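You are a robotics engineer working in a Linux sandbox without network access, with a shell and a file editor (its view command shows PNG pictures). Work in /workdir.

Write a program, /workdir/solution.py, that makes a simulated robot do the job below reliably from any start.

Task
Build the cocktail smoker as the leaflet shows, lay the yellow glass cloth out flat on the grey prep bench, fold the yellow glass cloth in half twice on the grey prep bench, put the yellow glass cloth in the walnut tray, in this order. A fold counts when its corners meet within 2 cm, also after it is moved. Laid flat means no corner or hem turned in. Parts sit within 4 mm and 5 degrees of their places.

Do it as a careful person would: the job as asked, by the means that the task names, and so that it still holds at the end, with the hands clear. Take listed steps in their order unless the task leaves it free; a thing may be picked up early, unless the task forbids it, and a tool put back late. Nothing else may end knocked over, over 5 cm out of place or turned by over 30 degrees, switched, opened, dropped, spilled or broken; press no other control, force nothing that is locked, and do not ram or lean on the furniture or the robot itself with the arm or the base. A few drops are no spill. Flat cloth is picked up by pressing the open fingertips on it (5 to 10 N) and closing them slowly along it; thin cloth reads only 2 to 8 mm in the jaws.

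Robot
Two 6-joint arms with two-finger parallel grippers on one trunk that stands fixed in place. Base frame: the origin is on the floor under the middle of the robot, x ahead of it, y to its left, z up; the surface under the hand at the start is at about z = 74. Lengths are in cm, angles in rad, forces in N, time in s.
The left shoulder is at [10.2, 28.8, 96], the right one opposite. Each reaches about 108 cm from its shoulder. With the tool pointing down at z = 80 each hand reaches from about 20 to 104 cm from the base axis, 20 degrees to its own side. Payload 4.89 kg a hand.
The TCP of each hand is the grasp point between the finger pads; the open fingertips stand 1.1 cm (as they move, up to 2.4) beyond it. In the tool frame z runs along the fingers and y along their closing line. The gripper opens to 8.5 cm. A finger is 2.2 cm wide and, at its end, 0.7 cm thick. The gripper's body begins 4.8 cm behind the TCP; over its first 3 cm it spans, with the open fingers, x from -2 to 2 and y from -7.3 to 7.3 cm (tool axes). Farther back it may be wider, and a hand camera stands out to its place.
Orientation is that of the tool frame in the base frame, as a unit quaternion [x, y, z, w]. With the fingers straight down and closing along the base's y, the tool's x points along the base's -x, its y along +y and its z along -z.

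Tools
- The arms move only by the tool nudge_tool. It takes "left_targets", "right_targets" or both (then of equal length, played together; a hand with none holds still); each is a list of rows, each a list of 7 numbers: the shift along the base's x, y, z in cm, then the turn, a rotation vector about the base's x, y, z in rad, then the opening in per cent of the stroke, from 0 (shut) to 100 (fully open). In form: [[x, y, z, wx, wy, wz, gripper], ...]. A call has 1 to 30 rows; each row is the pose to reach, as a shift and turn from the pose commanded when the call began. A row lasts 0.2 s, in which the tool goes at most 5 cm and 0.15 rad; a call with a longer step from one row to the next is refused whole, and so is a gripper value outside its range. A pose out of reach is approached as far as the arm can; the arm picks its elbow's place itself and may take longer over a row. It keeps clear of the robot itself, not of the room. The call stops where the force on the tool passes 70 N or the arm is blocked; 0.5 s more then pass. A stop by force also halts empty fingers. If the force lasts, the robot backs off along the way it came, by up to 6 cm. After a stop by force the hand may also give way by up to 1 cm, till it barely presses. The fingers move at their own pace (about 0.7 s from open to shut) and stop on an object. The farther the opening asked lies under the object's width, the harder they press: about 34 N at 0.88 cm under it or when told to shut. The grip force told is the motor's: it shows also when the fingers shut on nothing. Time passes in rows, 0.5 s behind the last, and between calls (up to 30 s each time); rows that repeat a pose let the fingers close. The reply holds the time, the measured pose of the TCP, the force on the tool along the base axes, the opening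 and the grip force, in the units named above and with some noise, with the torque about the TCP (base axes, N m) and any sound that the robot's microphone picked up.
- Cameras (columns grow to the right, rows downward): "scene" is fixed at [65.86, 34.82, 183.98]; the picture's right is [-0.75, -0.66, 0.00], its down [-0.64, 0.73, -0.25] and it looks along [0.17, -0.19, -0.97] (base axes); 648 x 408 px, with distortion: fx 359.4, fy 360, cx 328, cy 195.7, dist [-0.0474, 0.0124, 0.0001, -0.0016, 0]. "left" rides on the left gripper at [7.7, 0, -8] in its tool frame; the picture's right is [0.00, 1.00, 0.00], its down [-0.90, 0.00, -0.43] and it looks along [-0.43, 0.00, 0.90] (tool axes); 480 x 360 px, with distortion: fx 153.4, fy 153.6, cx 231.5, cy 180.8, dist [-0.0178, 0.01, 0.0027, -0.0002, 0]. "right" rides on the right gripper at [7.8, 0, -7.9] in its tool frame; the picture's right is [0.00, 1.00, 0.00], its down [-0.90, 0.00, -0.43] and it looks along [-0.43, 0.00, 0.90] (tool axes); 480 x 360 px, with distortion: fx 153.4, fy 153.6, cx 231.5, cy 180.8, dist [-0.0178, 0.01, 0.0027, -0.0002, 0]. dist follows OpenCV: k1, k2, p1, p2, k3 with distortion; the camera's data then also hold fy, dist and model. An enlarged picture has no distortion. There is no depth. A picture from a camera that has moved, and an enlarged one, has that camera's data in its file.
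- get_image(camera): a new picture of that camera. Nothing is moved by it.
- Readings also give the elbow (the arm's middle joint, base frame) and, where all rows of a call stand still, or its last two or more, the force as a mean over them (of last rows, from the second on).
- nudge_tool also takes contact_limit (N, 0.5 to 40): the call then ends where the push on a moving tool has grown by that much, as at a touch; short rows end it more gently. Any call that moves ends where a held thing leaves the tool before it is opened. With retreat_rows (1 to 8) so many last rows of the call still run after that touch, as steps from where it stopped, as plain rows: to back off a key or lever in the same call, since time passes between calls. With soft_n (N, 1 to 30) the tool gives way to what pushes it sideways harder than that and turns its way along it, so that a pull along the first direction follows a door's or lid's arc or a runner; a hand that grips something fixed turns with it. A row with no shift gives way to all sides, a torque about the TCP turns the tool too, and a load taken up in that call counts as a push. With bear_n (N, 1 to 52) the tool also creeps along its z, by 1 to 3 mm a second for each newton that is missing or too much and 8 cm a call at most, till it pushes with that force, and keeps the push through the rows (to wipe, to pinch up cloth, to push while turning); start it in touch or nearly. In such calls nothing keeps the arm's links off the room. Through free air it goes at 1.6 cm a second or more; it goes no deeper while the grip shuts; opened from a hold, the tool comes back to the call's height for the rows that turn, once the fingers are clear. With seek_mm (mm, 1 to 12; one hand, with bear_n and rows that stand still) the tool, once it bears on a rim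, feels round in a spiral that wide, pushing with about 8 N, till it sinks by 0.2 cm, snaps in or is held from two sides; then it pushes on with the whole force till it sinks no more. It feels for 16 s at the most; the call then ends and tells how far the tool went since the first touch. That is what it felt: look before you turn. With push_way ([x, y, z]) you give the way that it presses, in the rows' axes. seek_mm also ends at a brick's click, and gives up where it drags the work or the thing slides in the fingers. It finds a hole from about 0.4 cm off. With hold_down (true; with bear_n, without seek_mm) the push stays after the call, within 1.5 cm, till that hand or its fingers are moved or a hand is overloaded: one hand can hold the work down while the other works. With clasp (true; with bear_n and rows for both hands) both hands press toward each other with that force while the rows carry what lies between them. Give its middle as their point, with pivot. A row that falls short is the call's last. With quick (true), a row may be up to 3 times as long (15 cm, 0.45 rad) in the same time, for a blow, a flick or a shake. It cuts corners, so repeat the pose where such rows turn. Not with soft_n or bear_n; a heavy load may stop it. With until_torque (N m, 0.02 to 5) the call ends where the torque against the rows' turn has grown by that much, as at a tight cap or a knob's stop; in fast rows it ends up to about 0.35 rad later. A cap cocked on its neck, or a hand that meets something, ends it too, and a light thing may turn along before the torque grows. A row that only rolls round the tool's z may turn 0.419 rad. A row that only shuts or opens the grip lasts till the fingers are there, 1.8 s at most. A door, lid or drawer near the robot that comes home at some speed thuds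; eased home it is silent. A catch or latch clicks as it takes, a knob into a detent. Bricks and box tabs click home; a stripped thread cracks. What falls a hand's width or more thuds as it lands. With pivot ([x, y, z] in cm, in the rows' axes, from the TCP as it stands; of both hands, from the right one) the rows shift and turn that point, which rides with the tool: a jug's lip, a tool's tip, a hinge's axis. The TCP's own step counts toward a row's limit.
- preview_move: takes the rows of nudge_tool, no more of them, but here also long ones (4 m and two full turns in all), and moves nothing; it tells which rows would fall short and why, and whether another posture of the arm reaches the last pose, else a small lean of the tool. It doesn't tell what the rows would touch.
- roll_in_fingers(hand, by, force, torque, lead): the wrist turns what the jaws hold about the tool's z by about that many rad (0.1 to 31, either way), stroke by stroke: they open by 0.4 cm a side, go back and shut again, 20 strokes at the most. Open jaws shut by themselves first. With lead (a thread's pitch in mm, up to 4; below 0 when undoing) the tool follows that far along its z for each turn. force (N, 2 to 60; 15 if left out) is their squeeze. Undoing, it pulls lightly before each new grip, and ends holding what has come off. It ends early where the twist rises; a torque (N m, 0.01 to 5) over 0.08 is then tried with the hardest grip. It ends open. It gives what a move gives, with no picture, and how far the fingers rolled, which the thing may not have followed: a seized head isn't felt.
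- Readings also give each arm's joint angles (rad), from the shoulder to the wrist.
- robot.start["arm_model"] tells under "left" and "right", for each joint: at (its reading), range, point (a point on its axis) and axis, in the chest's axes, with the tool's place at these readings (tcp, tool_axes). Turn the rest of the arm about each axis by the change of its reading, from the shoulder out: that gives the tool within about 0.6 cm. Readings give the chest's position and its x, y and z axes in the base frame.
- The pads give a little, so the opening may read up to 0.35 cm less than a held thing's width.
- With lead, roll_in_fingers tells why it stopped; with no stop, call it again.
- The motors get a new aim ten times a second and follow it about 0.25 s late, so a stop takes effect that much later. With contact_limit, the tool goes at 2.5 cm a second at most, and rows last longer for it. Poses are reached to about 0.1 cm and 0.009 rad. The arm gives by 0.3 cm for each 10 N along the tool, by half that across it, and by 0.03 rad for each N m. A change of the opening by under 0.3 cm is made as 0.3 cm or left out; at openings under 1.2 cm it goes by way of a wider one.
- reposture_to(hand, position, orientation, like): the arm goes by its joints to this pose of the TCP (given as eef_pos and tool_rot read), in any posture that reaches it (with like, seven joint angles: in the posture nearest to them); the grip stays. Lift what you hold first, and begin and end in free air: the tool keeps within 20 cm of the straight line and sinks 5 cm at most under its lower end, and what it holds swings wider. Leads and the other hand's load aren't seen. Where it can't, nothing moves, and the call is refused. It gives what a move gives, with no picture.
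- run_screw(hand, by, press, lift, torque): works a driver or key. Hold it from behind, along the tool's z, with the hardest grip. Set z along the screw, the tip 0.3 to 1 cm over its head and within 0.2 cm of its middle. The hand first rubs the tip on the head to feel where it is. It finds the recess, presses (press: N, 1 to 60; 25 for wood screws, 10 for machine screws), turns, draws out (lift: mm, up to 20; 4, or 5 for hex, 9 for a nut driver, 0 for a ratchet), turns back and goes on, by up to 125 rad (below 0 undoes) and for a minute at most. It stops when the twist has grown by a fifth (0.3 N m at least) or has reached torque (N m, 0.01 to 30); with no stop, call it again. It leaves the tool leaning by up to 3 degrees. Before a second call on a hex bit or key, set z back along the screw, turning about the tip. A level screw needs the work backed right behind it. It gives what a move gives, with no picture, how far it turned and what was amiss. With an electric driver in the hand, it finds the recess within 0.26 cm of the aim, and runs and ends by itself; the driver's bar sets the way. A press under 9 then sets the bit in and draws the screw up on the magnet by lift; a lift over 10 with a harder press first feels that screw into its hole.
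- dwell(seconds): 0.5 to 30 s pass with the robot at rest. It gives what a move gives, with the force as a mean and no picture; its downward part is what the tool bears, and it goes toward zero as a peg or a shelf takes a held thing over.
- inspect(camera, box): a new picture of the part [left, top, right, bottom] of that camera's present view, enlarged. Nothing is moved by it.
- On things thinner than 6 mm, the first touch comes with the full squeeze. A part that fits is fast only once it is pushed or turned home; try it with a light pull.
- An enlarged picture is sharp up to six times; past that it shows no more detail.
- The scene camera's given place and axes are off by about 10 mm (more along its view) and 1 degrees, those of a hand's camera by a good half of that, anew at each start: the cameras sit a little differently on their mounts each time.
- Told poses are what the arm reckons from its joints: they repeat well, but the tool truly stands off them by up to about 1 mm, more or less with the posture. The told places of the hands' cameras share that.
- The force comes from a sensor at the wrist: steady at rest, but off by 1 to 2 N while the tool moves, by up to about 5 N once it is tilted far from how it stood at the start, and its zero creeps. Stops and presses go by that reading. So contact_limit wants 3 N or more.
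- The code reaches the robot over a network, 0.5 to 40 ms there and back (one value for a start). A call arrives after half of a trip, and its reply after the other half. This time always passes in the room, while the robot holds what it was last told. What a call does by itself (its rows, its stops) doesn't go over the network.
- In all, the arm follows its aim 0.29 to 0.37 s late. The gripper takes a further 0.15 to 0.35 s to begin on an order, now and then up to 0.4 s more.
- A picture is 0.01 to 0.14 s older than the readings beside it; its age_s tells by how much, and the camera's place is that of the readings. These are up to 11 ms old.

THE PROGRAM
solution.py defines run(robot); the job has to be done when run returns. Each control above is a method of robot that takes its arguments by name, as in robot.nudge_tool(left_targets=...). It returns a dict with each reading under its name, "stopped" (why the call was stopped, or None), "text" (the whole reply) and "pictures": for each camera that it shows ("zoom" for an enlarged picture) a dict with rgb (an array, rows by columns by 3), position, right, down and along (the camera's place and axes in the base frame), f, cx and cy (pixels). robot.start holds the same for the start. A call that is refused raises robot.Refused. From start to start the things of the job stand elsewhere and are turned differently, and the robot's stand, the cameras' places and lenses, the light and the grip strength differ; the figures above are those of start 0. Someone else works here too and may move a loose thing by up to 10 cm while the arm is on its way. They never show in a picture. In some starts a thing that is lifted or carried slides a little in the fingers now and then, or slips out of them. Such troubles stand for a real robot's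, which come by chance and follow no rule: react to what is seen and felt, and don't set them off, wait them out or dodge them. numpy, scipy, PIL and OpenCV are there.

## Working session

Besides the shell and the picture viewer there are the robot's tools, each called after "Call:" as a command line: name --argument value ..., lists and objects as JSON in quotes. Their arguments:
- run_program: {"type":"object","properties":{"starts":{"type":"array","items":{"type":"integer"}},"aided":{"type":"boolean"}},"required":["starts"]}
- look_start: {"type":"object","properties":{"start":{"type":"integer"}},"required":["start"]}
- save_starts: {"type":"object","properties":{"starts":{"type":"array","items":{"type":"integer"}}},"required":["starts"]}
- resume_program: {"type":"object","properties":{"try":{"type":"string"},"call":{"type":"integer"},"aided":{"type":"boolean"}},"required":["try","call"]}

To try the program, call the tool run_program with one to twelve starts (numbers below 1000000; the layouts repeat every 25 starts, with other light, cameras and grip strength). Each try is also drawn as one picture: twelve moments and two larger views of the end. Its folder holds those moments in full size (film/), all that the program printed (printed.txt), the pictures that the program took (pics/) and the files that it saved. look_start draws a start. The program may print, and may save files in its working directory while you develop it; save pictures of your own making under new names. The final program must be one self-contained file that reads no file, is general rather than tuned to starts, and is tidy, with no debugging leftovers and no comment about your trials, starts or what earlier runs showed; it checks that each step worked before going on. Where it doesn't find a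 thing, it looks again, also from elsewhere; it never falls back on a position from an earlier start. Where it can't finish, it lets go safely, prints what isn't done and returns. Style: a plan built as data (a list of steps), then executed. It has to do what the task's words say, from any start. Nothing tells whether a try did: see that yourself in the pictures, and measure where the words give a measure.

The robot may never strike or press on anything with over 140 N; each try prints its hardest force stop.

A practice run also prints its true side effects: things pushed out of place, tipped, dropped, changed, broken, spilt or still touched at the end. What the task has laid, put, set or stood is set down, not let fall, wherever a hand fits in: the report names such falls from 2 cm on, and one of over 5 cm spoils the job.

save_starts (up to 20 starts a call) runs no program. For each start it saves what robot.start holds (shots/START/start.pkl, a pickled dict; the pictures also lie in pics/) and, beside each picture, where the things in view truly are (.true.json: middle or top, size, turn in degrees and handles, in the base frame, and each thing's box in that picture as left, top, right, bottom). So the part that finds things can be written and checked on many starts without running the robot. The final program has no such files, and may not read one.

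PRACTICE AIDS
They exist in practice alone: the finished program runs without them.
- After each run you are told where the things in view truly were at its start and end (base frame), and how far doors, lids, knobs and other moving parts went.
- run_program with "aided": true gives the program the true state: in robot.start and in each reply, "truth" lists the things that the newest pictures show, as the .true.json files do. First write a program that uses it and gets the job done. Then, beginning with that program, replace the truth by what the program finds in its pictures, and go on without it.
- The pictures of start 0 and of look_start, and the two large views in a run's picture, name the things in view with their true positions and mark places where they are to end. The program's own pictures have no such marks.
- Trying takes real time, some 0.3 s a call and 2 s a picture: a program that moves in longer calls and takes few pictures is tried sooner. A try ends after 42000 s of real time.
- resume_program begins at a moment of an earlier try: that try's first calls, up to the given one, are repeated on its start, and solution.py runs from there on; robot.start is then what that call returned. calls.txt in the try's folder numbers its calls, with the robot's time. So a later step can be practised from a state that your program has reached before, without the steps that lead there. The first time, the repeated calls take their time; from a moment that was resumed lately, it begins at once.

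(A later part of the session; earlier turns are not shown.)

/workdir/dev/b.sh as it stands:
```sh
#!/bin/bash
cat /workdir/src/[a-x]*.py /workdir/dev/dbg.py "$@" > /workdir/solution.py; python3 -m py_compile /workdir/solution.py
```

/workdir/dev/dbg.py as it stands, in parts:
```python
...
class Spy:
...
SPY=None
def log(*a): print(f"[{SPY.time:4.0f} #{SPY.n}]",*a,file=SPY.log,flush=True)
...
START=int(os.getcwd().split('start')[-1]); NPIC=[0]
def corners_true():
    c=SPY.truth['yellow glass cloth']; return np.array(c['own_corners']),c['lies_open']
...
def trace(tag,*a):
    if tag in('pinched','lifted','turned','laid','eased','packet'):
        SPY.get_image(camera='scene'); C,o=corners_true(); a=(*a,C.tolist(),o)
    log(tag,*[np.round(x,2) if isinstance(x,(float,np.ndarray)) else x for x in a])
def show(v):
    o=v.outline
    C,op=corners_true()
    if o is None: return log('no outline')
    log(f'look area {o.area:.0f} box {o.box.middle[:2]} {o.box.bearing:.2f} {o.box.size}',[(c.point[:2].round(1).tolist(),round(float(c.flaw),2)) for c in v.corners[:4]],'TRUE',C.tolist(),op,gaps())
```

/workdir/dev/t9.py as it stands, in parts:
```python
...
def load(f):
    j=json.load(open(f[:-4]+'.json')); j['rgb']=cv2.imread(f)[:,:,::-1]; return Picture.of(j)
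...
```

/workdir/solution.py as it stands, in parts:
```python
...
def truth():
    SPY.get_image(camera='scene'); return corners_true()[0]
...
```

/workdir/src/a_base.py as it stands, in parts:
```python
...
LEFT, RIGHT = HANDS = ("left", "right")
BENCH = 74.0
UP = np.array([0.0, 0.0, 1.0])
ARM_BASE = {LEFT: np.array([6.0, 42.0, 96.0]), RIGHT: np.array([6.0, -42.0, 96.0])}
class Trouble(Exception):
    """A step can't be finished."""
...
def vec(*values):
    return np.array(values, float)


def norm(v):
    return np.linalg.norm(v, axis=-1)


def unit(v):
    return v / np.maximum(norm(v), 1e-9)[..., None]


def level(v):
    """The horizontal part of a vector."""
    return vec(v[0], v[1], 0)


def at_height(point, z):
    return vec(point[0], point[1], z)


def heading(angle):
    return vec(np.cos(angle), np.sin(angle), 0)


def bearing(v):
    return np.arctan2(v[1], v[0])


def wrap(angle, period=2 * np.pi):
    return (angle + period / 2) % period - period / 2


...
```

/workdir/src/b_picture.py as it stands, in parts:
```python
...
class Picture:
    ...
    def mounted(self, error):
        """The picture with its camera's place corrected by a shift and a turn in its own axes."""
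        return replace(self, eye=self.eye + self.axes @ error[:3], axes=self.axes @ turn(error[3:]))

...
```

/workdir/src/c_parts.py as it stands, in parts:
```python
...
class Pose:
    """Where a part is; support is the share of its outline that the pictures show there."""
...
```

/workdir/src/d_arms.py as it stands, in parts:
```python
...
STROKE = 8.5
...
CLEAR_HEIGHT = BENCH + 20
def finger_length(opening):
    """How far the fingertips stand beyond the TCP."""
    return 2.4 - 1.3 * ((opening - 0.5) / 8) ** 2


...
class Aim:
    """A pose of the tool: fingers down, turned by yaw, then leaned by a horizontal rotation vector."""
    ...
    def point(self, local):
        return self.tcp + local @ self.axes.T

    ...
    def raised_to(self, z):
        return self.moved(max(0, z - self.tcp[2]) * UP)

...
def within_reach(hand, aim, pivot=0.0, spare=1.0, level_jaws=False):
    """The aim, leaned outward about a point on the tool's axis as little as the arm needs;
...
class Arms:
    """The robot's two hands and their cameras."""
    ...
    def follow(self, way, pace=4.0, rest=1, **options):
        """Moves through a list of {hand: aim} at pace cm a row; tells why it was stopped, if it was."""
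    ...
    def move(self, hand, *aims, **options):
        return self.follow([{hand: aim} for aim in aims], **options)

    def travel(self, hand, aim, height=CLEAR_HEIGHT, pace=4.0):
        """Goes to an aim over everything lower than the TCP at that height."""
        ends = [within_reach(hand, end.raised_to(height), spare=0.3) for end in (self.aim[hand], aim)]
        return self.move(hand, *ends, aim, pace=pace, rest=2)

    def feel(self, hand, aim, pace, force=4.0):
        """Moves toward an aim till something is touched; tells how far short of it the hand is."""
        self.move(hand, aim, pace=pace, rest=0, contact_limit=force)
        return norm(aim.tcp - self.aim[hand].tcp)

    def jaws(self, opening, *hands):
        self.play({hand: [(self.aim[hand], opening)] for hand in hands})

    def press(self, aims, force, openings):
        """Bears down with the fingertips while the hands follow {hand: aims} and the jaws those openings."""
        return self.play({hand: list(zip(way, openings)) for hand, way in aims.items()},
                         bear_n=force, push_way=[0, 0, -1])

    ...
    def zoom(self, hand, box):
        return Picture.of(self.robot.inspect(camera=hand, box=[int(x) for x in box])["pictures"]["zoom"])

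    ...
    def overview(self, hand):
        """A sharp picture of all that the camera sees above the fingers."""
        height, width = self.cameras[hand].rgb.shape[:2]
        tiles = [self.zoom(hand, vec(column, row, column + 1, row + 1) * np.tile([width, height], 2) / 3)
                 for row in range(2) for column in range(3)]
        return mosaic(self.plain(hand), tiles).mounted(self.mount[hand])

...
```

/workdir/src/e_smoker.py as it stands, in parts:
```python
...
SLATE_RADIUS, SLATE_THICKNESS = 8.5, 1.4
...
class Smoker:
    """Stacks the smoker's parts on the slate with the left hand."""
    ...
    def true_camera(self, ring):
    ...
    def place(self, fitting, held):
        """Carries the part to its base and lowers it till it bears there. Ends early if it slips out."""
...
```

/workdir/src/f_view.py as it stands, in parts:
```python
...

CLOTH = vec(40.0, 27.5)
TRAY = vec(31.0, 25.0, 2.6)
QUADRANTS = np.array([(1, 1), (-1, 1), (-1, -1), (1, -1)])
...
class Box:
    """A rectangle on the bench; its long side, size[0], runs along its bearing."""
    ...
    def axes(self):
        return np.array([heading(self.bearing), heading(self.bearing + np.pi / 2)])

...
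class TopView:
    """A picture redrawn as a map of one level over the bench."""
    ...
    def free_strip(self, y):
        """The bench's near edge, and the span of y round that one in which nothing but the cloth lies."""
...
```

View /workdir/view/a.png

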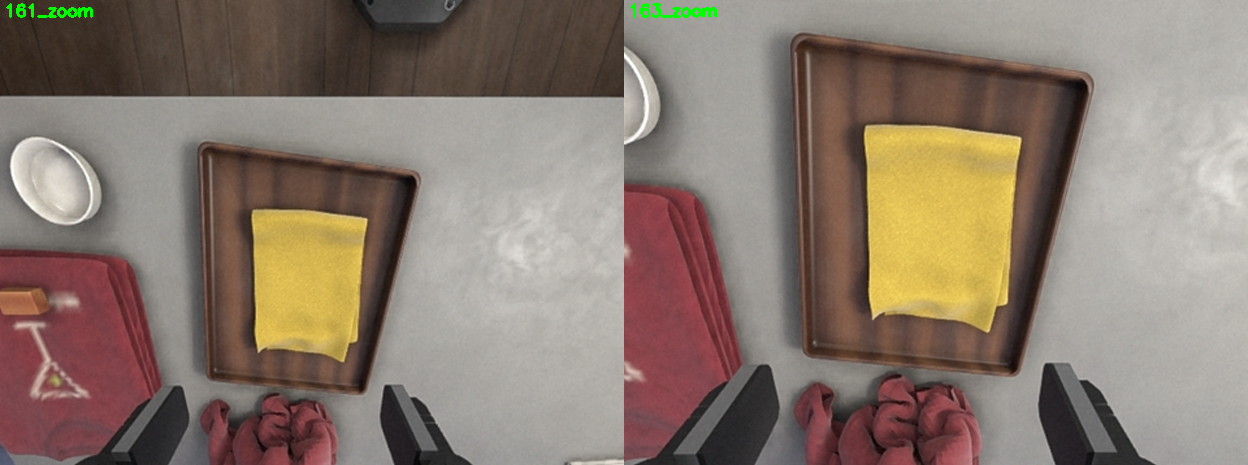

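```bash
cd /workdir; cp src/g_cloth.py dev/g_cloth_old.txt; sed -i 's/CLOTH = vec(40.0, 27.5)/CLOTH = vec(40.0, 27.0)/' src/f_view.py; cat > src/g_cloth.py <<'EOF'


# ---------------------------------------------------------------- handling the cloth

TIP = finger_length(0.5)
SIDE = {LEFT: 1, RIGHT: -1}
PARKED = {LEFT: Aim(vec(62, 42, 104)), RIGHT: Aim(vec(58, -36, 104))}
CORNER_PINCH = 4.4
# Laying down: how far behind and above its end the hand is, in hanging lengths, and its share of the roll.
LAY_WAY = ((1.2, 1.3, 1), (1.15, 0.95, 1), (0.95, 0.78, 1), (0.6, 0.5, 0.6), (0.25, 0.2, 0.2), (0, 0, 0))


class Slip(Exception):
    """The cloth isn't in a hand that should hold it."""


def touching(hand, tip, yaw, lean=(0.0, 0.0, 0.0), level_jaws=False):
    """The aim that has the shut fingertips at tip."""
    aim = Aim(tip, yaw, lean)
    return within_reach(hand, aim.moved(-TIP * aim.axes[:, 2]), TIP, 1.2, level_jaws)


def reaches(hand, tip, yaw=0.0, level_jaws=False):
    try:
        return norm(touching(hand, tip, yaw, level_jaws=level_jaws).lean) <= 0.7
    except Trouble:
        return False


@dataclass(frozen=True)
class Bar:
    """The line between the fingertips of both hands, with its bearing from the right hand to the left.
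    Each hand is twisted against that bearing; roll leans both about the line, splay leans their wrists apart."""
    middle: np.ndarray
    bearing: float
    length: float
    twist: dict
    splay: float = 0.0
    roll: float = 0.0

    @property
    def ahead(self):
        return heading(self.bearing + np.pi / 2)

    def tip(self, hand):
        return self.middle + SIDE[hand] * self.length / 2 * heading(self.bearing)

    def aims(self, level_jaws=False):
        return {hand: touching(hand, self.tip(hand), self.bearing + self.twist[hand],
                               SIDE[hand] * self.splay * self.ahead - self.roll * heading(self.bearing), level_jaws)
                for hand in HANDS}

    def moved(self, shift):
        return replace(self, middle=self.middle + shift)

    def drawn_in(self):
        """The bar, brought as much nearer to the robot as the hands need."""
        for shift in np.arange(0, 20, 0.5):
            bar = self.moved(vec(-shift, 0, 0))
            if all(reaches(hand, bar.tip(hand)) for hand in HANDS):
                break
        return bar

    def toward(self, other, steps):
        """The bars on the way to another."""
        return [replace(other, **{key: (1 - share) * getattr(self, key) + share * getattr(other, key)
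                                  for key in ("middle", "bearing", "length", "splay", "roll")})
                for share in np.arange(1, steps + 1) / steps]

    def laying(self, hang, roll=0.0):
        """The bars that lead down to this one so that what hangs from them trails behind."""
        return [replace(self, roll=roll * share).moved(-behind * hang * self.ahead + (height * hang + 0.8) * UP).drawn_in()
                for behind, height, share in LAY_WAY]


@dataclass(frozen=True)
class Fold:
    """A fold of a piece so long and wide, with its crease along one of these axes. Both hands pinch that middle
    line so far inside its ends, lift it till both halves hang, and lay it down with the crease that far ahead."""
    size: np.ndarray
    axis: int
    opening: float
    insets: dict
    twist: dict
    splay: float
    advance: float
    roll: float
    bias: float

    @property
    def result(self):
        return np.where(np.arange(2) == self.axis, self.size, self.size / 2)


class Cloth:
    """Lays the cloth flat, folds it and puts it away."""

    def __init__(self, arms):
        self.arms = arms
        self.edge = self.place = self.view = None

    # Seeing

    def park(self, hand):
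        self.arms.travel(hand, PARKED[hand])

    def view_from(self, hand, x, y):
        """What the hand's camera sees from high above a place."""
        self.arms.grip[hand] = STROKE
        self.arms.travel(hand, within_reach(hand, Aim(vec(x, y, BENCH + 30))))
        return self.arms.zoom(hand, (70, 0, 400, 250)).mounted(self.arms.mount[hand])

    def choose_place(self, slate):
        """Finds where there is room for the flat cloth, between the tray and the smoker."""
        y = self.look().box.middle[1]
        edge, low, high = TopView(self.arms.overview(LEFT)).free_strip(y)
        high = min(high, slate[1] - SLATE_RADIUS) if slate[1] > y else high
        spare = max(0, (high - low - CLOTH[1]) / 2 - 3.5)
        self.edge = edge
        self.place = Box(vec(edge + CLOTH[0] / 2 + 2.5, np.clip(10, *((low + high) / 2 + spare * vec(-1, 1))), BENCH), 0, CLOTH)
        trace("place", edge, low, high, self.place.middle)

    def look(self):
        """The cloth's outline, seen from above where it was last and else from elsewhere."""
        self.park(RIGHT)
        last = self.view.outline.box.middle[1] if self.view else 8
        for y in (np.clip(last, 2, 30), 25, 45):
            view = TopView(self.view_from(LEFT, self.place.middle[0] if self.place else 78, y))
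            if view.outline:
                self.view = view
                show(view)
                return view.outline
        raise Trouble("the cloth wasn't found")

    # Gripping

    def hover(self, aims, opening):
        """Brings the hands, one after the other, over places on the bench."""
        for hand, aim in aims.items():
            self.arms.grip[hand] = opening
            self.arms.travel(hand, within_reach(hand, aim.moved(6 * UP), TIP, spare=0.3))

    def pinch(self, aims, opening):
        """Presses the open fingertips on the cloth, shuts them along it and lifts it a little."""
        arms = self.arms
        self.hover(aims, opening)
        arms.follow([{hand: aim.moved((height + 1.1 * np.sin(norm(aim.lean))) * UP) for hand, aim in aims.items()}
                     for height in (1.5, 0.2)], pace=2.5)
        openings = [opening, *np.arange(opening, 1.2, -1.1), 1.2, 0]
        arms.press({hand: [arms.aim[hand]] * len(openings) for hand in aims}, FORCE, openings)
        trace("pinched", [arms.opening[hand] for hand in aims])
        self.carry([{hand: aim.moved(3 * UP) for hand, aim in aims.items()}])

    def holds(self, hand):
        return self.arms.grip[hand] == 0 and self.arms.opening[hand] > 0.1

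    def carry(self, way, pace=2.0, **options):
        """Moves the hands, which hold the cloth, through bars or {hand: aim}."""
        way = [goal.aims() if isinstance(goal, Bar) else goal for goal in way]
        self.arms.follow(way, pace=pace, **options)
        if not all(self.holds(hand) for hand in way[0]):
            raise Slip

    def unpinch(self, shifts, opening):
        """Opens the jaws while they bear on the bench and shift along it, which draws their pleat out."""
        openings = np.array([0, 0, *np.arange(1.2, opening, 1.1), opening])
        self.arms.press({hand: [self.arms.aim[hand].moved(share * shift) for share in openings / opening]
                         for hand, shift in shifts.items()}, 4, openings)
        self.let_go(shifts, opening)

    def let_go(self, hands, opening):
        arms = self.arms
        arms.jaws(opening, *hands)
        arms.follow([{hand: within_reach(hand, arms.aim[hand].moved(-3 * arms.aim[hand].axes[:, 2] + height * UP), TIP, 0.3)
                      for hand in hands} for height in (1, 8)], pace=2)
        for hand in sorted(hands, reverse=True):
            arms.move(hand, within_reach(hand, arms.aim[hand].raised_to(CLEAR_HEIGHT), TIP, 0.3))

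    def put_down(self):
        """After a slip: clears the empty hands away and trails what is still held out on the bench."""
        arms = self.arms
        holder = next((hand for hand in HANDS if self.holds(hand)), None)
        for hand in HANDS:
            if hand != holder:
                self.let_go([hand], 3)
                self.park(hand)
        if holder:
            end = self.place.middle + vec(-12, 0, 1)
            arms.move(holder, within_reach(holder, arms.aim[holder].raised_to(BENCH + 30), TIP, 0.3),
                      *(touching(holder, end + vec(ahead, 0, height), 0) for ahead, height in ((14, 40), (18, 24), (0, 0))), pace=3)
            self.let_go([holder], 3)

    # Laying flat

    def take_corner(self, hand, corners):
        """Pinches the first corner within reach, along the hem that leads from it to the other hand."""
        for corner in corners:
            hem, yaw = corner.inward - SIDE[hand] * np.pi / 4, wrap(corner.inward + SIDE[hand] * np.pi / 4)
            tip = at_height(corner.point + (CORNER_PINCH / 2 + 0.2) * heading(hem) + 1.5 * heading(yaw), BENCH)
            yaw = yaw if abs(yaw) < 2.3 else wrap(yaw, np.pi)
            if reaches(hand, tip, yaw, level_jaws=True):
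                return self.pinch({hand: touching(hand, tip, yaw, level_jaws=True)}, CORNER_PINCH)
        raise Slip

    def spread(self):
        """Takes two corners, stretches the edge between them and lays the cloth down from it."""
        arms, x, y = self.arms, self.edge + 15, self.place.middle[1] - 6
        self.park(LEFT)
        self.take_corner(RIGHT, self.view.corners)
        self.carry([{RIGHT: aim} for aim in (arms.aim[RIGHT].moved(5 * UP), Aim(vec(x, y - 13, BENCH + 33)),
                                             within_reach(RIGHT, Aim(vec(x + 7, y - 24, BENCH + 18), 0, vec(0.3, 0, 0))))], 3)
        held = arms.aim[RIGHT].tcp
        view = TopView(self.view_from(LEFT, x + 3, y + 8))
        show(view)
        corners = [c for c in view.corners if c.point[1] > held[1] + 13]
        self.take_corner(LEFT, sorted(corners, key=lambda c: c.flaw + 0.2 * abs(norm(c.point - held) - 35)))
        bar = Bar(vec(x, y, BENCH + 30), np.pi / 2, 17, {LEFT: -np.pi / 2, RIGHT: -np.pi / 2}, splay=0.3)
        self.carry([bar], pace=3)
        self.carry([replace(bar, length=44)], pace=0.35, contact_limit=3.5)
        tips = [arms.aim[hand].point(TIP * UP) for hand in HANDS]
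        bar = replace(bar, length=norm(tips[0] - tips[1]) - 1.5)
        trace("stretched", bar.length, arms.force[LEFT], arms.force[RIGHT])
        way = Bar(self.place.middle + vec(0, CLOTH[1] / 2 - 1.5, 0), 0, bar.length + 0.5, bar.twist).laying(CLOTH[1] - 2)
        self.carry([bar, *bar.toward(replace(way[0], length=bar.length), 10)], pace=2.5)
        self.carry(way[1:], pace=1.5)
        trace("laid")
        self.unpinch({hand: vec(2 * SIDE[hand], 0, 0) for hand in HANDS}, CORNER_PINCH + 1)

    def slide(self, point, shift):
        """Drags the cloth by a shut fingertip."""
        arms = self.arms
        ends = [at_height(point, BENCH), at_height(point + shift, BENCH)]
        hand = min(HANDS, key=lambda hand: max(norm(end - ARM_BASE[hand]) for end in ends))
        self.park(LEFT if hand == RIGHT else RIGHT)
        aim = touching(hand, ends[0], 0, max((touching(hand, end, 0).lean for end in ends), key=norm))
        self.hover({hand: aim}, 0)
        arms.move(hand, aim.moved(1.5 * UP))
        arms.feel(hand, aim.moved(-UP), 0.5, 3)
        way = [arms.aim[hand].moved(share * shift) for share in np.linspace(0, 1, 3 + int(norm(shift) / 0.8))]
        arms.press({hand: way}, 3, [0] * len(way))
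        arms.move(hand, within_reach(hand, arms.aim[hand].moved(6 * UP), TIP, 0.3))

    def lay_flat(self):
        for _ in range(ATTEMPTS):
            outline = self.look()
            if outline.area < 0.85 * CLOTH.prod():
                try:
                    self.spread()
                except Slip:
                    self.put_down()
                continue
            box = outline.box
            middle = np.clip(box.middle, self.place.middle - vec(1, 2, 0), self.place.middle + vec(2, 2, 0))
            goal = Box(middle, np.clip(box.bearing, -0.06, 0.06), CLOTH)
            outward = unit(QUADRANTS @ goal.axes)
            lacks = ((goal.corners - outline.tips) * outward).sum(1)
            trace("lacks", lacks)
            if lacks.max() < 1.0 and outline.area > 0.965 * CLOTH.prod():
                return True
            i = lacks.argmax()
            self.slide(outline.tips[i] - 1.6 * outward[i], level(goal.corners[i] - outline.tips[i]) + 0.6 * outward[i])
        raise Trouble("the cloth doesn't lie flat")

    # Folding

    def fold(self, fold):
        tips = self.view.outline.tips
        left, right = (tips[QUADRANTS[:, fold.axis] == SIDE[hand]].mean(0) for hand in HANDS)
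        along = unit(left - right)
        left, right = left - fold.insets[LEFT] * along, right + fold.insets[RIGHT] * along
        bar = Bar((left + right) / 2, bearing(along), norm(left - right), fold.twist, fold.splay)
        bar = bar.moved(-fold.bias * bar.ahead)
        self.pinch(bar.aims(level_jaws=True), fold.opening)
        hang = (fold.size[1 - fold.axis] - fold.opening) / 2
        bar = replace(bar, length=bar.length * 1.008)
        lifted = bar.moved((hang + 5) * UP).drawn_in()
        self.carry([lifted])
        trace("lifted")
        way = bar.moved(fold.advance * bar.ahead).laying(hang, fold.roll)
        self.carry(lifted.toward(way[0], 4))
        trace("turned")
        self.carry(way[1:], pace=1.5)
        trace("laid")
        self.let_go(HANDS, 2.0)
        self.look()
EOF
cat > dev/r4.py <<'EOF'

FORCE=7; ATTEMPTS=4
def begin(robot):
    global SPY
    robot=SPY=Spy(robot)
    arms=Arms(robot); smoker=Smoker(arms); cloth=Cloth(arms); f=f'/workdir/dev/mount_{START}.pkl'
    if robot.start['time']>1 and os.path.exists(f):
        arms.mount[LEFT],cloth.edge,m=pickle.load(open(f,'rb')); cloth.place=Box(m,0,CLOTH); return cloth
    arms.travel(RIGHT,PARKED[RIGHT])
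    robot.get_image(camera='scene'); slate=vec(*SPY.truth['serving slate']['centre'])
    smoker.true_camera(Pose(at_height(slate,75.4),UP))
    cloth.choose_place(slate)
    try: pickle.dump((arms.mount[LEFT],cloth.edge,cloth.place.middle),open(f,'wb'))
    except Exception as e: log(e)
    return cloth
def F1(opening=4.7,roll=0,bias=0): return Fold(CLOTH,0,opening,{LEFT:1.5,RIGHT:1.5},{LEFT:0,RIGHT:0},0,4.5,roll,bias)
def F2(opening=5.2,roll=0,bias=0): return Fold(CLOTH/[1,2],1,opening,{LEFT:2.0,RIGHT:2.7},{LEFT:-np.pi,RIGHT:0},0.3,11,roll,bias)
def rel(pairs):
    C,_=corners_true(); return ' '.join(str(np.round(C[i]-C[j],1)) for i,j in pairs)
EOF
cat > dev/r5.py <<'EOF'
def run(robot):
    try:
        cloth=begin(robot); k=START%4
        cloth.lay_flat(); log('FLAT',SPY.n)
        cloth.fold(F1(roll=0.6*(k%2),bias=0.4*(k//2))); print('F1',rel([(3,0),(2,1)])); log('FOLD1',rel([(3,0),(2,1)]))
        cloth.fold(F2(roll=0.6*(k%2),bias=0.5*(k//2))); print('F2',rel([(1,0),(2,0),(3,0)])); log('FOLD2',rel([(1,0),(2,0),(3,0)]))
    except Exception as e: print('TROUBLE',repr(e)); log(traceback.format_exc())
EOF
dev/b.sh dev/r4.py dev/r5.py
```

```text
(no output)
```

Call:
run_program --starts '[12,13,14,15,16,17,18,19]' --aided true

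```text
start 12: the program ran to its end; ended at 217 s after 102 calls; force stops 0; side effects: none; picture: runs/033_start12/film.png
truly, at the start (base frame, cm): serving slate middle [66.5, 29.5, 75.1], turned 153.0 degrees; small rocks glass middle [97.3, 46.6, 77.8], turned 87.0 degrees; oak smoker top middle [93.3, 29.8, 77.0], turned 135.0 degrees; steel burner cup middle [82.5, 22.5, 75.4], turned 174.0 degrees; dark smoker lid middle [82.8, 43.8, 75.9], turned 151.0 degrees; yellow glass cloth middle [81.9, -1.3, 76.0], its own corners [[84.1, -10.0, 74.1], [72.7, -2.2, 74.4], [70.1, -5.6, 74.4], [95.0, 2.1, 74.1]], 34% lying open; grey prep bench top [96.8, 2.3, 74.0], turned -90.0 degrees; cloth tray top [76.7, -36.6, 74.6], turned -85.0 degrees; smoker board middle [86.8, 34.7, 74.4], turned -90.0 degrees; walnut tray middle [76.7, -36.6, 75.3], turned -85.0 degrees
truly, at the end (base frame, cm): serving slate middle [66.5, 29.5, 75.1], turned 153.0 degrees; small rocks glass middle [97.3, 46.6, 77.8], turned 87.0 degrees; oak smoker top middle [93.3, 29.8, 77.0], turned 135.0 degrees; steel burner cup middle [82.5, 22.5, 75.4], turned 174.0 degrees; dark smoker lid middle [82.8, 43.8, 75.9], turned 151.0 degrees; yellow glass cloth middle [77.5, 3.7, 74.5], its own corners [[86.9, -3.1, 74.8], [85.2, -3.5, 74.1], [85.8, -3.3, 74.5], [86.2, -3.1, 74.4]], 26% lying open; grey prep bench top [96.8, 2.3, 74.0], turned -90.0 degrees; cloth tray top [76.7, -36.6, 74.6], turned -85.0 degrees; walnut tray middle [76.7, -36.6, 75.3], turned -85.0 degrees; small white bowl middle [65.3, -62.2, 75.4], turned 180.0 degrees; smoker board middle [86.8, 34.7, 74.4], turned -90.0 degrees
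F1 [0.1 3.8 0. ] [0.  4.1 0. ]
F2 [-1.7 -0.4 -0.7] [-1.1 -0.2 -0.3] [-0.7  0.  -0.4]

start 13: the program ran to its end; ended at 240 s after 111 calls; force stops 0; side effects: none; picture: runs/033_start13/film.png
truly, at the start (base frame, cm): serving slate middle [68.5, 44.1, 75.1], turned 103.0 degrees; small rocks glass middle [91.9, 58.7, 78.7], turned 71.0 degrees; oak smoker top middle [93.6, 41.3, 77.0], turned -69.0 degrees; steel burner cup middle [84.0, 52.8, 76.2], turned -170.0 degrees; dark smoker lid middle [83.6, 46.7, 75.9], turned -170.0 degrees; yellow glass cloth middle [81.9, 13.7, 76.0], its own corners [[84.1, 5.0, 74.1], [72.7, 12.8, 74.4], [70.1, 9.4, 74.4], [95.0, 17.1, 74.1]], 34% lying open; grey prep bench top [96.8, 17.3, 74.0], turned -90.0 degrees; cloth tray top [77.3, -23.7, 74.6], turned -81.0 degrees; walnut tray middle [77.3, -23.7, 75.3], turned -81.0 degrees
truly, at the end (base frame, cm): serving slate middle [68.5, 44.1, 75.1], turned 103.0 degrees; small rocks glass middle [91.9, 58.7, 78.7], turned 71.0 degrees; oak smoker top middle [93.6, 41.3, 77.0], turned -69.0 degrees; steel burner cup middle [84.0, 52.8, 76.2], turned -170.0 degrees; dark smoker lid middle [83.6, 46.7, 75.9], turned -170.0 degrees; yellow glass cloth middle [77.2, 12.1, 74.8], its own corners [[86.3, 3.8, 74.1], [83.9, 3.7, 74.1], [88.7, 13.1, 74.1], [89.6, 12.9, 74.9]], 29% lying open; grey prep bench top [96.8, 17.3, 74.0], turned -90.0 degrees; cloth tray top [77.3, -23.7, 74.6], turned -81.0 degrees; small white bowl middle [65.3, -47.2, 75.4], turned 180.0 degrees; cedar block middle [78.3, -54.2, 78.9], turned -90.0 degrees; walnut tray middle [77.3, -23.7, 75.3], turned -81.0 degrees
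F1 [ 0.   0.3 -0.1] [-0.3  3.4  0. ]
F2 [-2.4 -0.1  0. ] [2.4 9.3 0. ] [3.3 9.1 0.8]

start 14: the program ran to its end; ended at 243 s after 111 calls; force stops 0; side effects: none; picture: runs/033_start14/film.png
truly, at the start (base frame, cm): serving slate middle [67.8, 35.7, 75.1], turned 117.0 degrees; small rocks glass middle [96.2, 59.2, 77.8], turned 29.0 degrees; oak smoker top middle [90.4, 36.1, 77.0], turned -123.0 degrees; steel burner cup middle [83.9, 51.4, 76.2], turned -114.0 degrees; dark smoker lid middle [81.8, 39.0, 75.9], turned 176.0 degrees; yellow glass cloth middle [81.9, 8.7, 76.0], its own corners [[84.1, 0.0, 74.1], [72.7, 7.8, 74.4], [70.1, 4.4, 74.4], [95.0, 12.1, 74.1]], 34% lying open; grey prep bench top [96.8, 12.3, 74.0], turned -90.0 degrees; cloth tray top [75.6, -26.2, 74.6], turned -83.0 degrees; smoker board middle [87.1, 43.1, 74.4], turned -94.0 degrees; walnut tray middle [75.6, -26.2, 75.3], turned -83.0 degrees
truly, at the end (base frame, cm): serving slate middle [67.8, 35.7, 75.1], turned 117.0 degrees; small rocks glass middle [96.2, 59.2, 77.8], turned 29.0 degrees; oak smoker top middle [90.4, 36.1, 77.0], turned -123.0 degrees; steel burner cup middle [83.9, 51.4, 76.2], turned -114.0 degrees; dark smoker lid middle [81.8, 39.0, 75.9], turned 176.0 degrees; yellow glass cloth middle [75.9, 10.0, 74.6], its own corners [[84.6, 3.3, 74.4], [84.0, 1.6, 74.3], [84.4, 2.1, 75.0], [85.0, 5.1, 74.4]], 27% lying open; grey prep bench top [96.8, 12.3, 74.0], turned -90.0 degrees; cloth tray top [75.6, -26.2, 74.6], turned -83.0 degrees; small white bowl middle [65.3, -52.2, 75.4], turned 180.0 degrees; walnut tray middle [75.6, -26.2, 75.3], turned -83.0 degrees; cedar block middle [78.3, -59.2, 78.9], turned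 -90.0 degrees
F1 [-0.7  5.4  0. ] [0.6 3.6 0. ]
F2 [-0.6 -1.7 -0.1] [-0.2 -1.2  0.6] [0.4 1.8 0. ]

start 15: the program ran to its end; ended at 211 s after 102 calls; force stops 0; side effects: none; picture: runs/033_start15/film.png
truly, at the start (base frame, cm): serving slate middle [67.3, 31.6, 75.1], turned -65.0 degrees; small rocks glass middle [93.8, 53.9, 77.8], turned -91.0 degrees; oak smoker top middle [93.0, 30.3, 77.0], turned -47.0 degrees; steel burner cup middle [82.4, 48.2, 76.2], turned 99.0 degrees; dark smoker lid middle [82.8, 38.9, 75.9], turned -118.0 degrees; yellow glass cloth middle [81.9, 3.7, 76.0], its own corners [[84.1, -5.0, 74.1], [72.7, 2.8, 74.4], [70.1, -0.6, 74.4], [95.0, 7.1, 74.1]], 34% lying open; grey prep bench top [96.8, 7.3, 74.0], turned -90.0 degrees; cloth tray top [76.8, -29.6, 74.6], turned -92.0 degrees; walnut tray middle [76.8, -29.6, 75.3], turned -92.0 degrees; smoker board middle [88.3, 39.5, 74.4], turned -93.0 degrees
truly, at the end (base frame, cm): serving slate middle [67.3, 31.6, 75.1], turned -65.0 degrees; small rocks glass middle [93.8, 53.9, 77.8], turned -91.0 degrees; oak smoker top middle [93.0, 30.3, 77.0], turned -47.0 degrees; steel burner cup middle [82.4, 48.2, 76.2], turned 99.0 degrees; dark smoker lid middle [82.8, 38.9, 75.9], turned -118.0 degrees; yellow glass cloth middle [75.8, 4.6, 74.5], its own corners [[85.7, -1.0, 74.5], [83.3, -3.2, 74.3], [84.3, -2.6, 75.4], [85.7, -0.6, 74.3]], 28% lying open; grey prep bench top [96.8, 7.3, 74.0], turned -90.0 degrees; cloth tray top [76.8, -29.6, 74.6], turned -92.0 degrees; walnut tray middle [76.8, -29.6, 75.3], turned -92.0 degrees; small white bowl middle [65.3, -57.2, 75.4], turned 180.0 degrees; cedar block middle [78.3, -64.2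, 78.9], turned -90.0 degrees
F1 [-0.2  0.5 -0.2] [0.1 3.5 0. ]
F2 [-2.4 -2.2 -0.2] [-1.4 -1.6  0.9] [ 0.   0.4 -0.2]

start 16: the program ran to its end; ended at 235 s after 111 calls; force stops 0; side effects: none; picture: runs/033_start16/film.png
truly, at the start (base frame, cm): serving slate middle [68.1, 55.5, 75.1], turned 99.0 degrees; small rocks glass middle [93.2, 62.0, 78.6], turned -43.0 degrees; oak smoker top middle [94.5, 48.8, 77.0], turned -171.0 degrees; steel burner cup middle [81.9, 61.6, 76.2], turned -119.0 degrees; dark smoker lid middle [83.3, 53.4, 75.9], turned -143.0 degrees; yellow glass cloth middle [81.9, 18.8, 76.0], its own corners [[84.1, 10.0, 74.1], [72.7, 17.9, 74.4], [70.1, 14.4, 74.4], [95.0, 22.2, 74.1]], 34% lying open; grey prep bench top [96.8, 22.3, 74.0], turned -90.0 degrees; cloth tray top [75.9, -18.0, 74.6], turned -90.0 degrees; walnut tray middle [75.9, -18.0, 75.3], turned -90.0 degrees
truly, at the end (base frame, cm): serving slate middle [68.1, 55.5, 75.1], turned 99.0 degrees; small rocks glass middle [93.2, 62.0, 78.6], turned -43.0 degrees; oak smoker top middle [94.5, 48.8, 77.0], turned -171.0 degrees; steel burner cup middle [81.9, 61.6, 76.2], turned -119.0 degrees; dark smoker lid middle [83.3, 53.4, 75.9], turned -143.0 degrees; yellow glass cloth middle [77.8, 14.3, 74.4], its own corners [[88.2, 9.8, 74.5], [86.7, 8.2, 74.1], [88.2, 8.7, 74.1], [88.1, 10.0, 74.2]], 26% lying open; grey prep bench top [96.8, 22.3, 74.0], turned -90.0 degrees; cloth tray top [75.9, -18.0, 74.6], turned -90.0 degrees; small white bowl middle [65.3, -42.2, 75.4], turned 180.0 degrees; cedar block middle [78.3, -49.2, 78.9], turned -90.0 degrees; walnut tray middle [75.9, -18.0, 75.3], turned -90.0 degrees
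F1 [-0.7  3.7  0. ] [-0.4  0.6 -0.2]
F2 [-1.5 -1.6 -0.4] [ 0.  -1.1 -0.4] [-0.1  0.2 -0.3]

start 17: the program ran to its end; ended at 243 s after 111 calls; force stops 0; side effects: none; picture: runs/033_start17/film.png
truly, at the start (base frame, cm): serving slate middle [65.4, 36.7, 75.1], turned -10.0 degrees; small rocks glass middle [88.7, 44.4, 78.7], turned 138.0 degrees; oak smoker top middle [92.3, 27.2, 77.0], turned -26.0 degrees; steel burner cup middle [84.0, 28.7, 76.2], turned 91.0 degrees; dark smoker lid middle [77.2, 28.2, 75.7], turned -27.0 degrees; yellow glass cloth middle [81.9, -1.3, 76.0], its own corners [[84.1, -10.0, 74.1], [72.7, -2.2, 74.4], [70.1, -5.6, 74.4], [95.0, 2.1, 74.1]], 34% lying open; grey prep bench top [96.8, 2.3, 74.0], turned -90.0 degrees; cloth tray top [76.7, -36.9, 74.6], turned -103.0 degrees; smoker board middle [86.8, 35.6, 74.4], turned -90.0 degrees; walnut tray middle [76.7, -36.9, 75.3], turned -103.0 degrees
truly, at the end (base frame, cm): serving slate middle [65.4, 36.7, 75.1], turned -10.0 degrees; small rocks glass middle [88.7, 44.4, 78.7], turned 138.0 degrees; oak smoker top middle [92.3, 27.2, 77.0], turned -26.0 degrees; steel burner cup middle [84.0, 28.7, 76.2], turned 91.0 degrees; dark smoker lid middle [77.2, 28.2, 75.7], turned -27.0 degrees; yellow glass cloth middle [76.9, 7.5, 74.9], its own corners [[85.7, -0.7, 74.1], [83.1, -1.4, 74.1], [87.1, 4.1, 74.1], [87.0, 3.9, 75.5]], 28% lying open; grey prep bench top [96.8, 2.3, 74.0], turned -90.0 degrees; cloth tray top [76.7, -36.9, 74.6], turned -103.0 degrees; walnut tray middle [76.7, -36.9, 75.3], turned -103.0 degrees; small white bowl middle [65.3, -62.2, 75.4], turned 180.0 degrees; smoker board middle [86.8, 35.6, 74.4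], turned -90.0 degrees
F1 [0.1 0.9 0. ] [ 0.6  0.  -0.2]
F2 [-2.6 -0.7  0. ] [1.4 4.8 0. ] [1.3 4.6 1.4]

start 18: the program ran to its end; ended at 345 s after 137 calls; force stops 0; side effects: none; picture: runs/033_start18/film.png
truly, at the start (base frame, cm): serving slate middle [67.0, 40.6, 75.1], turned 93.0 degrees; small rocks glass middle [95.5, 54.9, 78.4], turned 109.0 degrees; oak smoker top middle [93.7, 35.5, 77.0], turned 110.0 degrees; steel burner cup middle [82.0, 47.9, 76.2], turned -178.0 degrees; dark smoker lid middle [83.6, 35.4, 75.9], turned -119.0 degrees; yellow glass cloth middle [81.9, 8.7, 76.0], its own corners [[84.1, 0.0, 74.1], [72.7, 7.8, 74.4], [70.1, 4.4, 74.4], [95.0, 12.1, 74.1]], 34% lying open; grey prep bench top [96.8, 12.3, 74.0], turned -90.0 degrees; cloth tray top [77.3, -29.1, 74.6], turned -91.0 degrees; walnut tray middle [77.3, -29.1, 75.3], turned -91.0 degrees
truly, at the end (base frame, cm): serving slate middle [67.0, 40.6, 75.1], turned 93.0 degrees; small rocks glass middle [95.5, 54.9, 78.4], turned 109.0 degrees; oak smoker top middle [93.7, 35.5, 77.0], turned 110.0 degrees; steel burner cup middle [82.0, 47.9, 76.2], turned -178.0 degrees; dark smoker lid middle [83.6, 35.4, 75.9], turned -119.0 degrees; yellow glass cloth middle [80.5, 16.2, 74.6], its own corners [[58.0, 23.3, 74.1], [90.6, 8.8, 74.1], [98.8, 22.9, 74.3], [70.2, -1.1, 74.1]], 59% lying open; grey prep bench top [96.8, 12.3, 74.0], turned -90.0 degrees; cloth tray top [77.3, -29.1, 74.6], turned -91.0 degrees; smoker board middle [87.2, 43.6, 74.4], turned -88.0 degrees; smoker leaflet middle [121.6, 44.7, 87.3], turned -99.0 degrees
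TROUBLE Trouble("the cloth doesn't lie flat")

start 19: the program ran to its end; ended at 218 s after 102 calls; force stops 0; side effects: none; picture: runs/033_start19/film.png
truly, at the start (base frame, cm): serving slate middle [66.2, 24.9, 75.1], turned -59.0 degrees; small rocks glass middle [95.0, 42.2, 78.6], turned 177.0 degrees; oak smoker top middle [90.9, 28.7, 77.0], turned -71.0 degrees; steel burner cup middle [83.5, 42.4, 76.2], turned -28.0 degrees; dark smoker lid middle [79.8, 26.6, 75.9], turned -90.0 degrees; yellow glass cloth middle [81.9, -1.3, 76.0], its own corners [[84.1, -10.0, 74.1], [72.7, -2.2, 74.4], [70.1, -5.6, 74.4], [95.0, 2.1, 74.1]], 34% lying open; grey prep bench top [96.8, 2.3, 74.0], turned -90.0 degrees; cloth tray top [75.6, -33.1, 74.6], turned -97.0 degrees; smoker board middle [86.1, 35.0, 74.4], turned -91.0 degrees; walnut tray middle [75.6, -33.1, 75.3], turned -97.0 degrees
truly, at the end (base frame, cm): serving slate middle [66.2, 24.9, 75.1], turned -59.0 degrees; small rocks glass middle [95.0, 42.2, 78.6], turned 177.0 degrees; oak smoker top middle [90.9, 28.7, 77.0], turned -71.0 degrees; steel burner cup middle [83.5, 42.4, 76.2], turned -28.0 degrees; dark smoker lid middle [79.8, 26.6, 75.9], turned -90.0 degrees; yellow glass cloth middle [76.9, -2.6, 74.7], its own corners [[85.2, -9.4, 74.6], [85.0, -10.5, 74.1], [87.1, -9.8, 74.1], [87.4, -5.0, 74.4]], 27% lying open; grey prep bench top [96.8, 2.3, 74.0], turned -90.0 degrees; cloth tray top [75.6, -33.1, 74.6], turned -97.0 degrees; walnut tray middle [75.6, -33.1, 75.3], turned -97.0 degrees; small white bowl middle [65.3, -62.2, 75.4], turned 180.0 degrees; smoker board middle [86.1, 35.0, 74.4], turned -91.0 degrees
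F1 [0. 4. 0.] [-0.2  3.7  0. ]
F2 [-0.2 -1.1 -0.5] [ 1.9 -0.4 -0.5] [ 2.2  4.4 -0.2]
```

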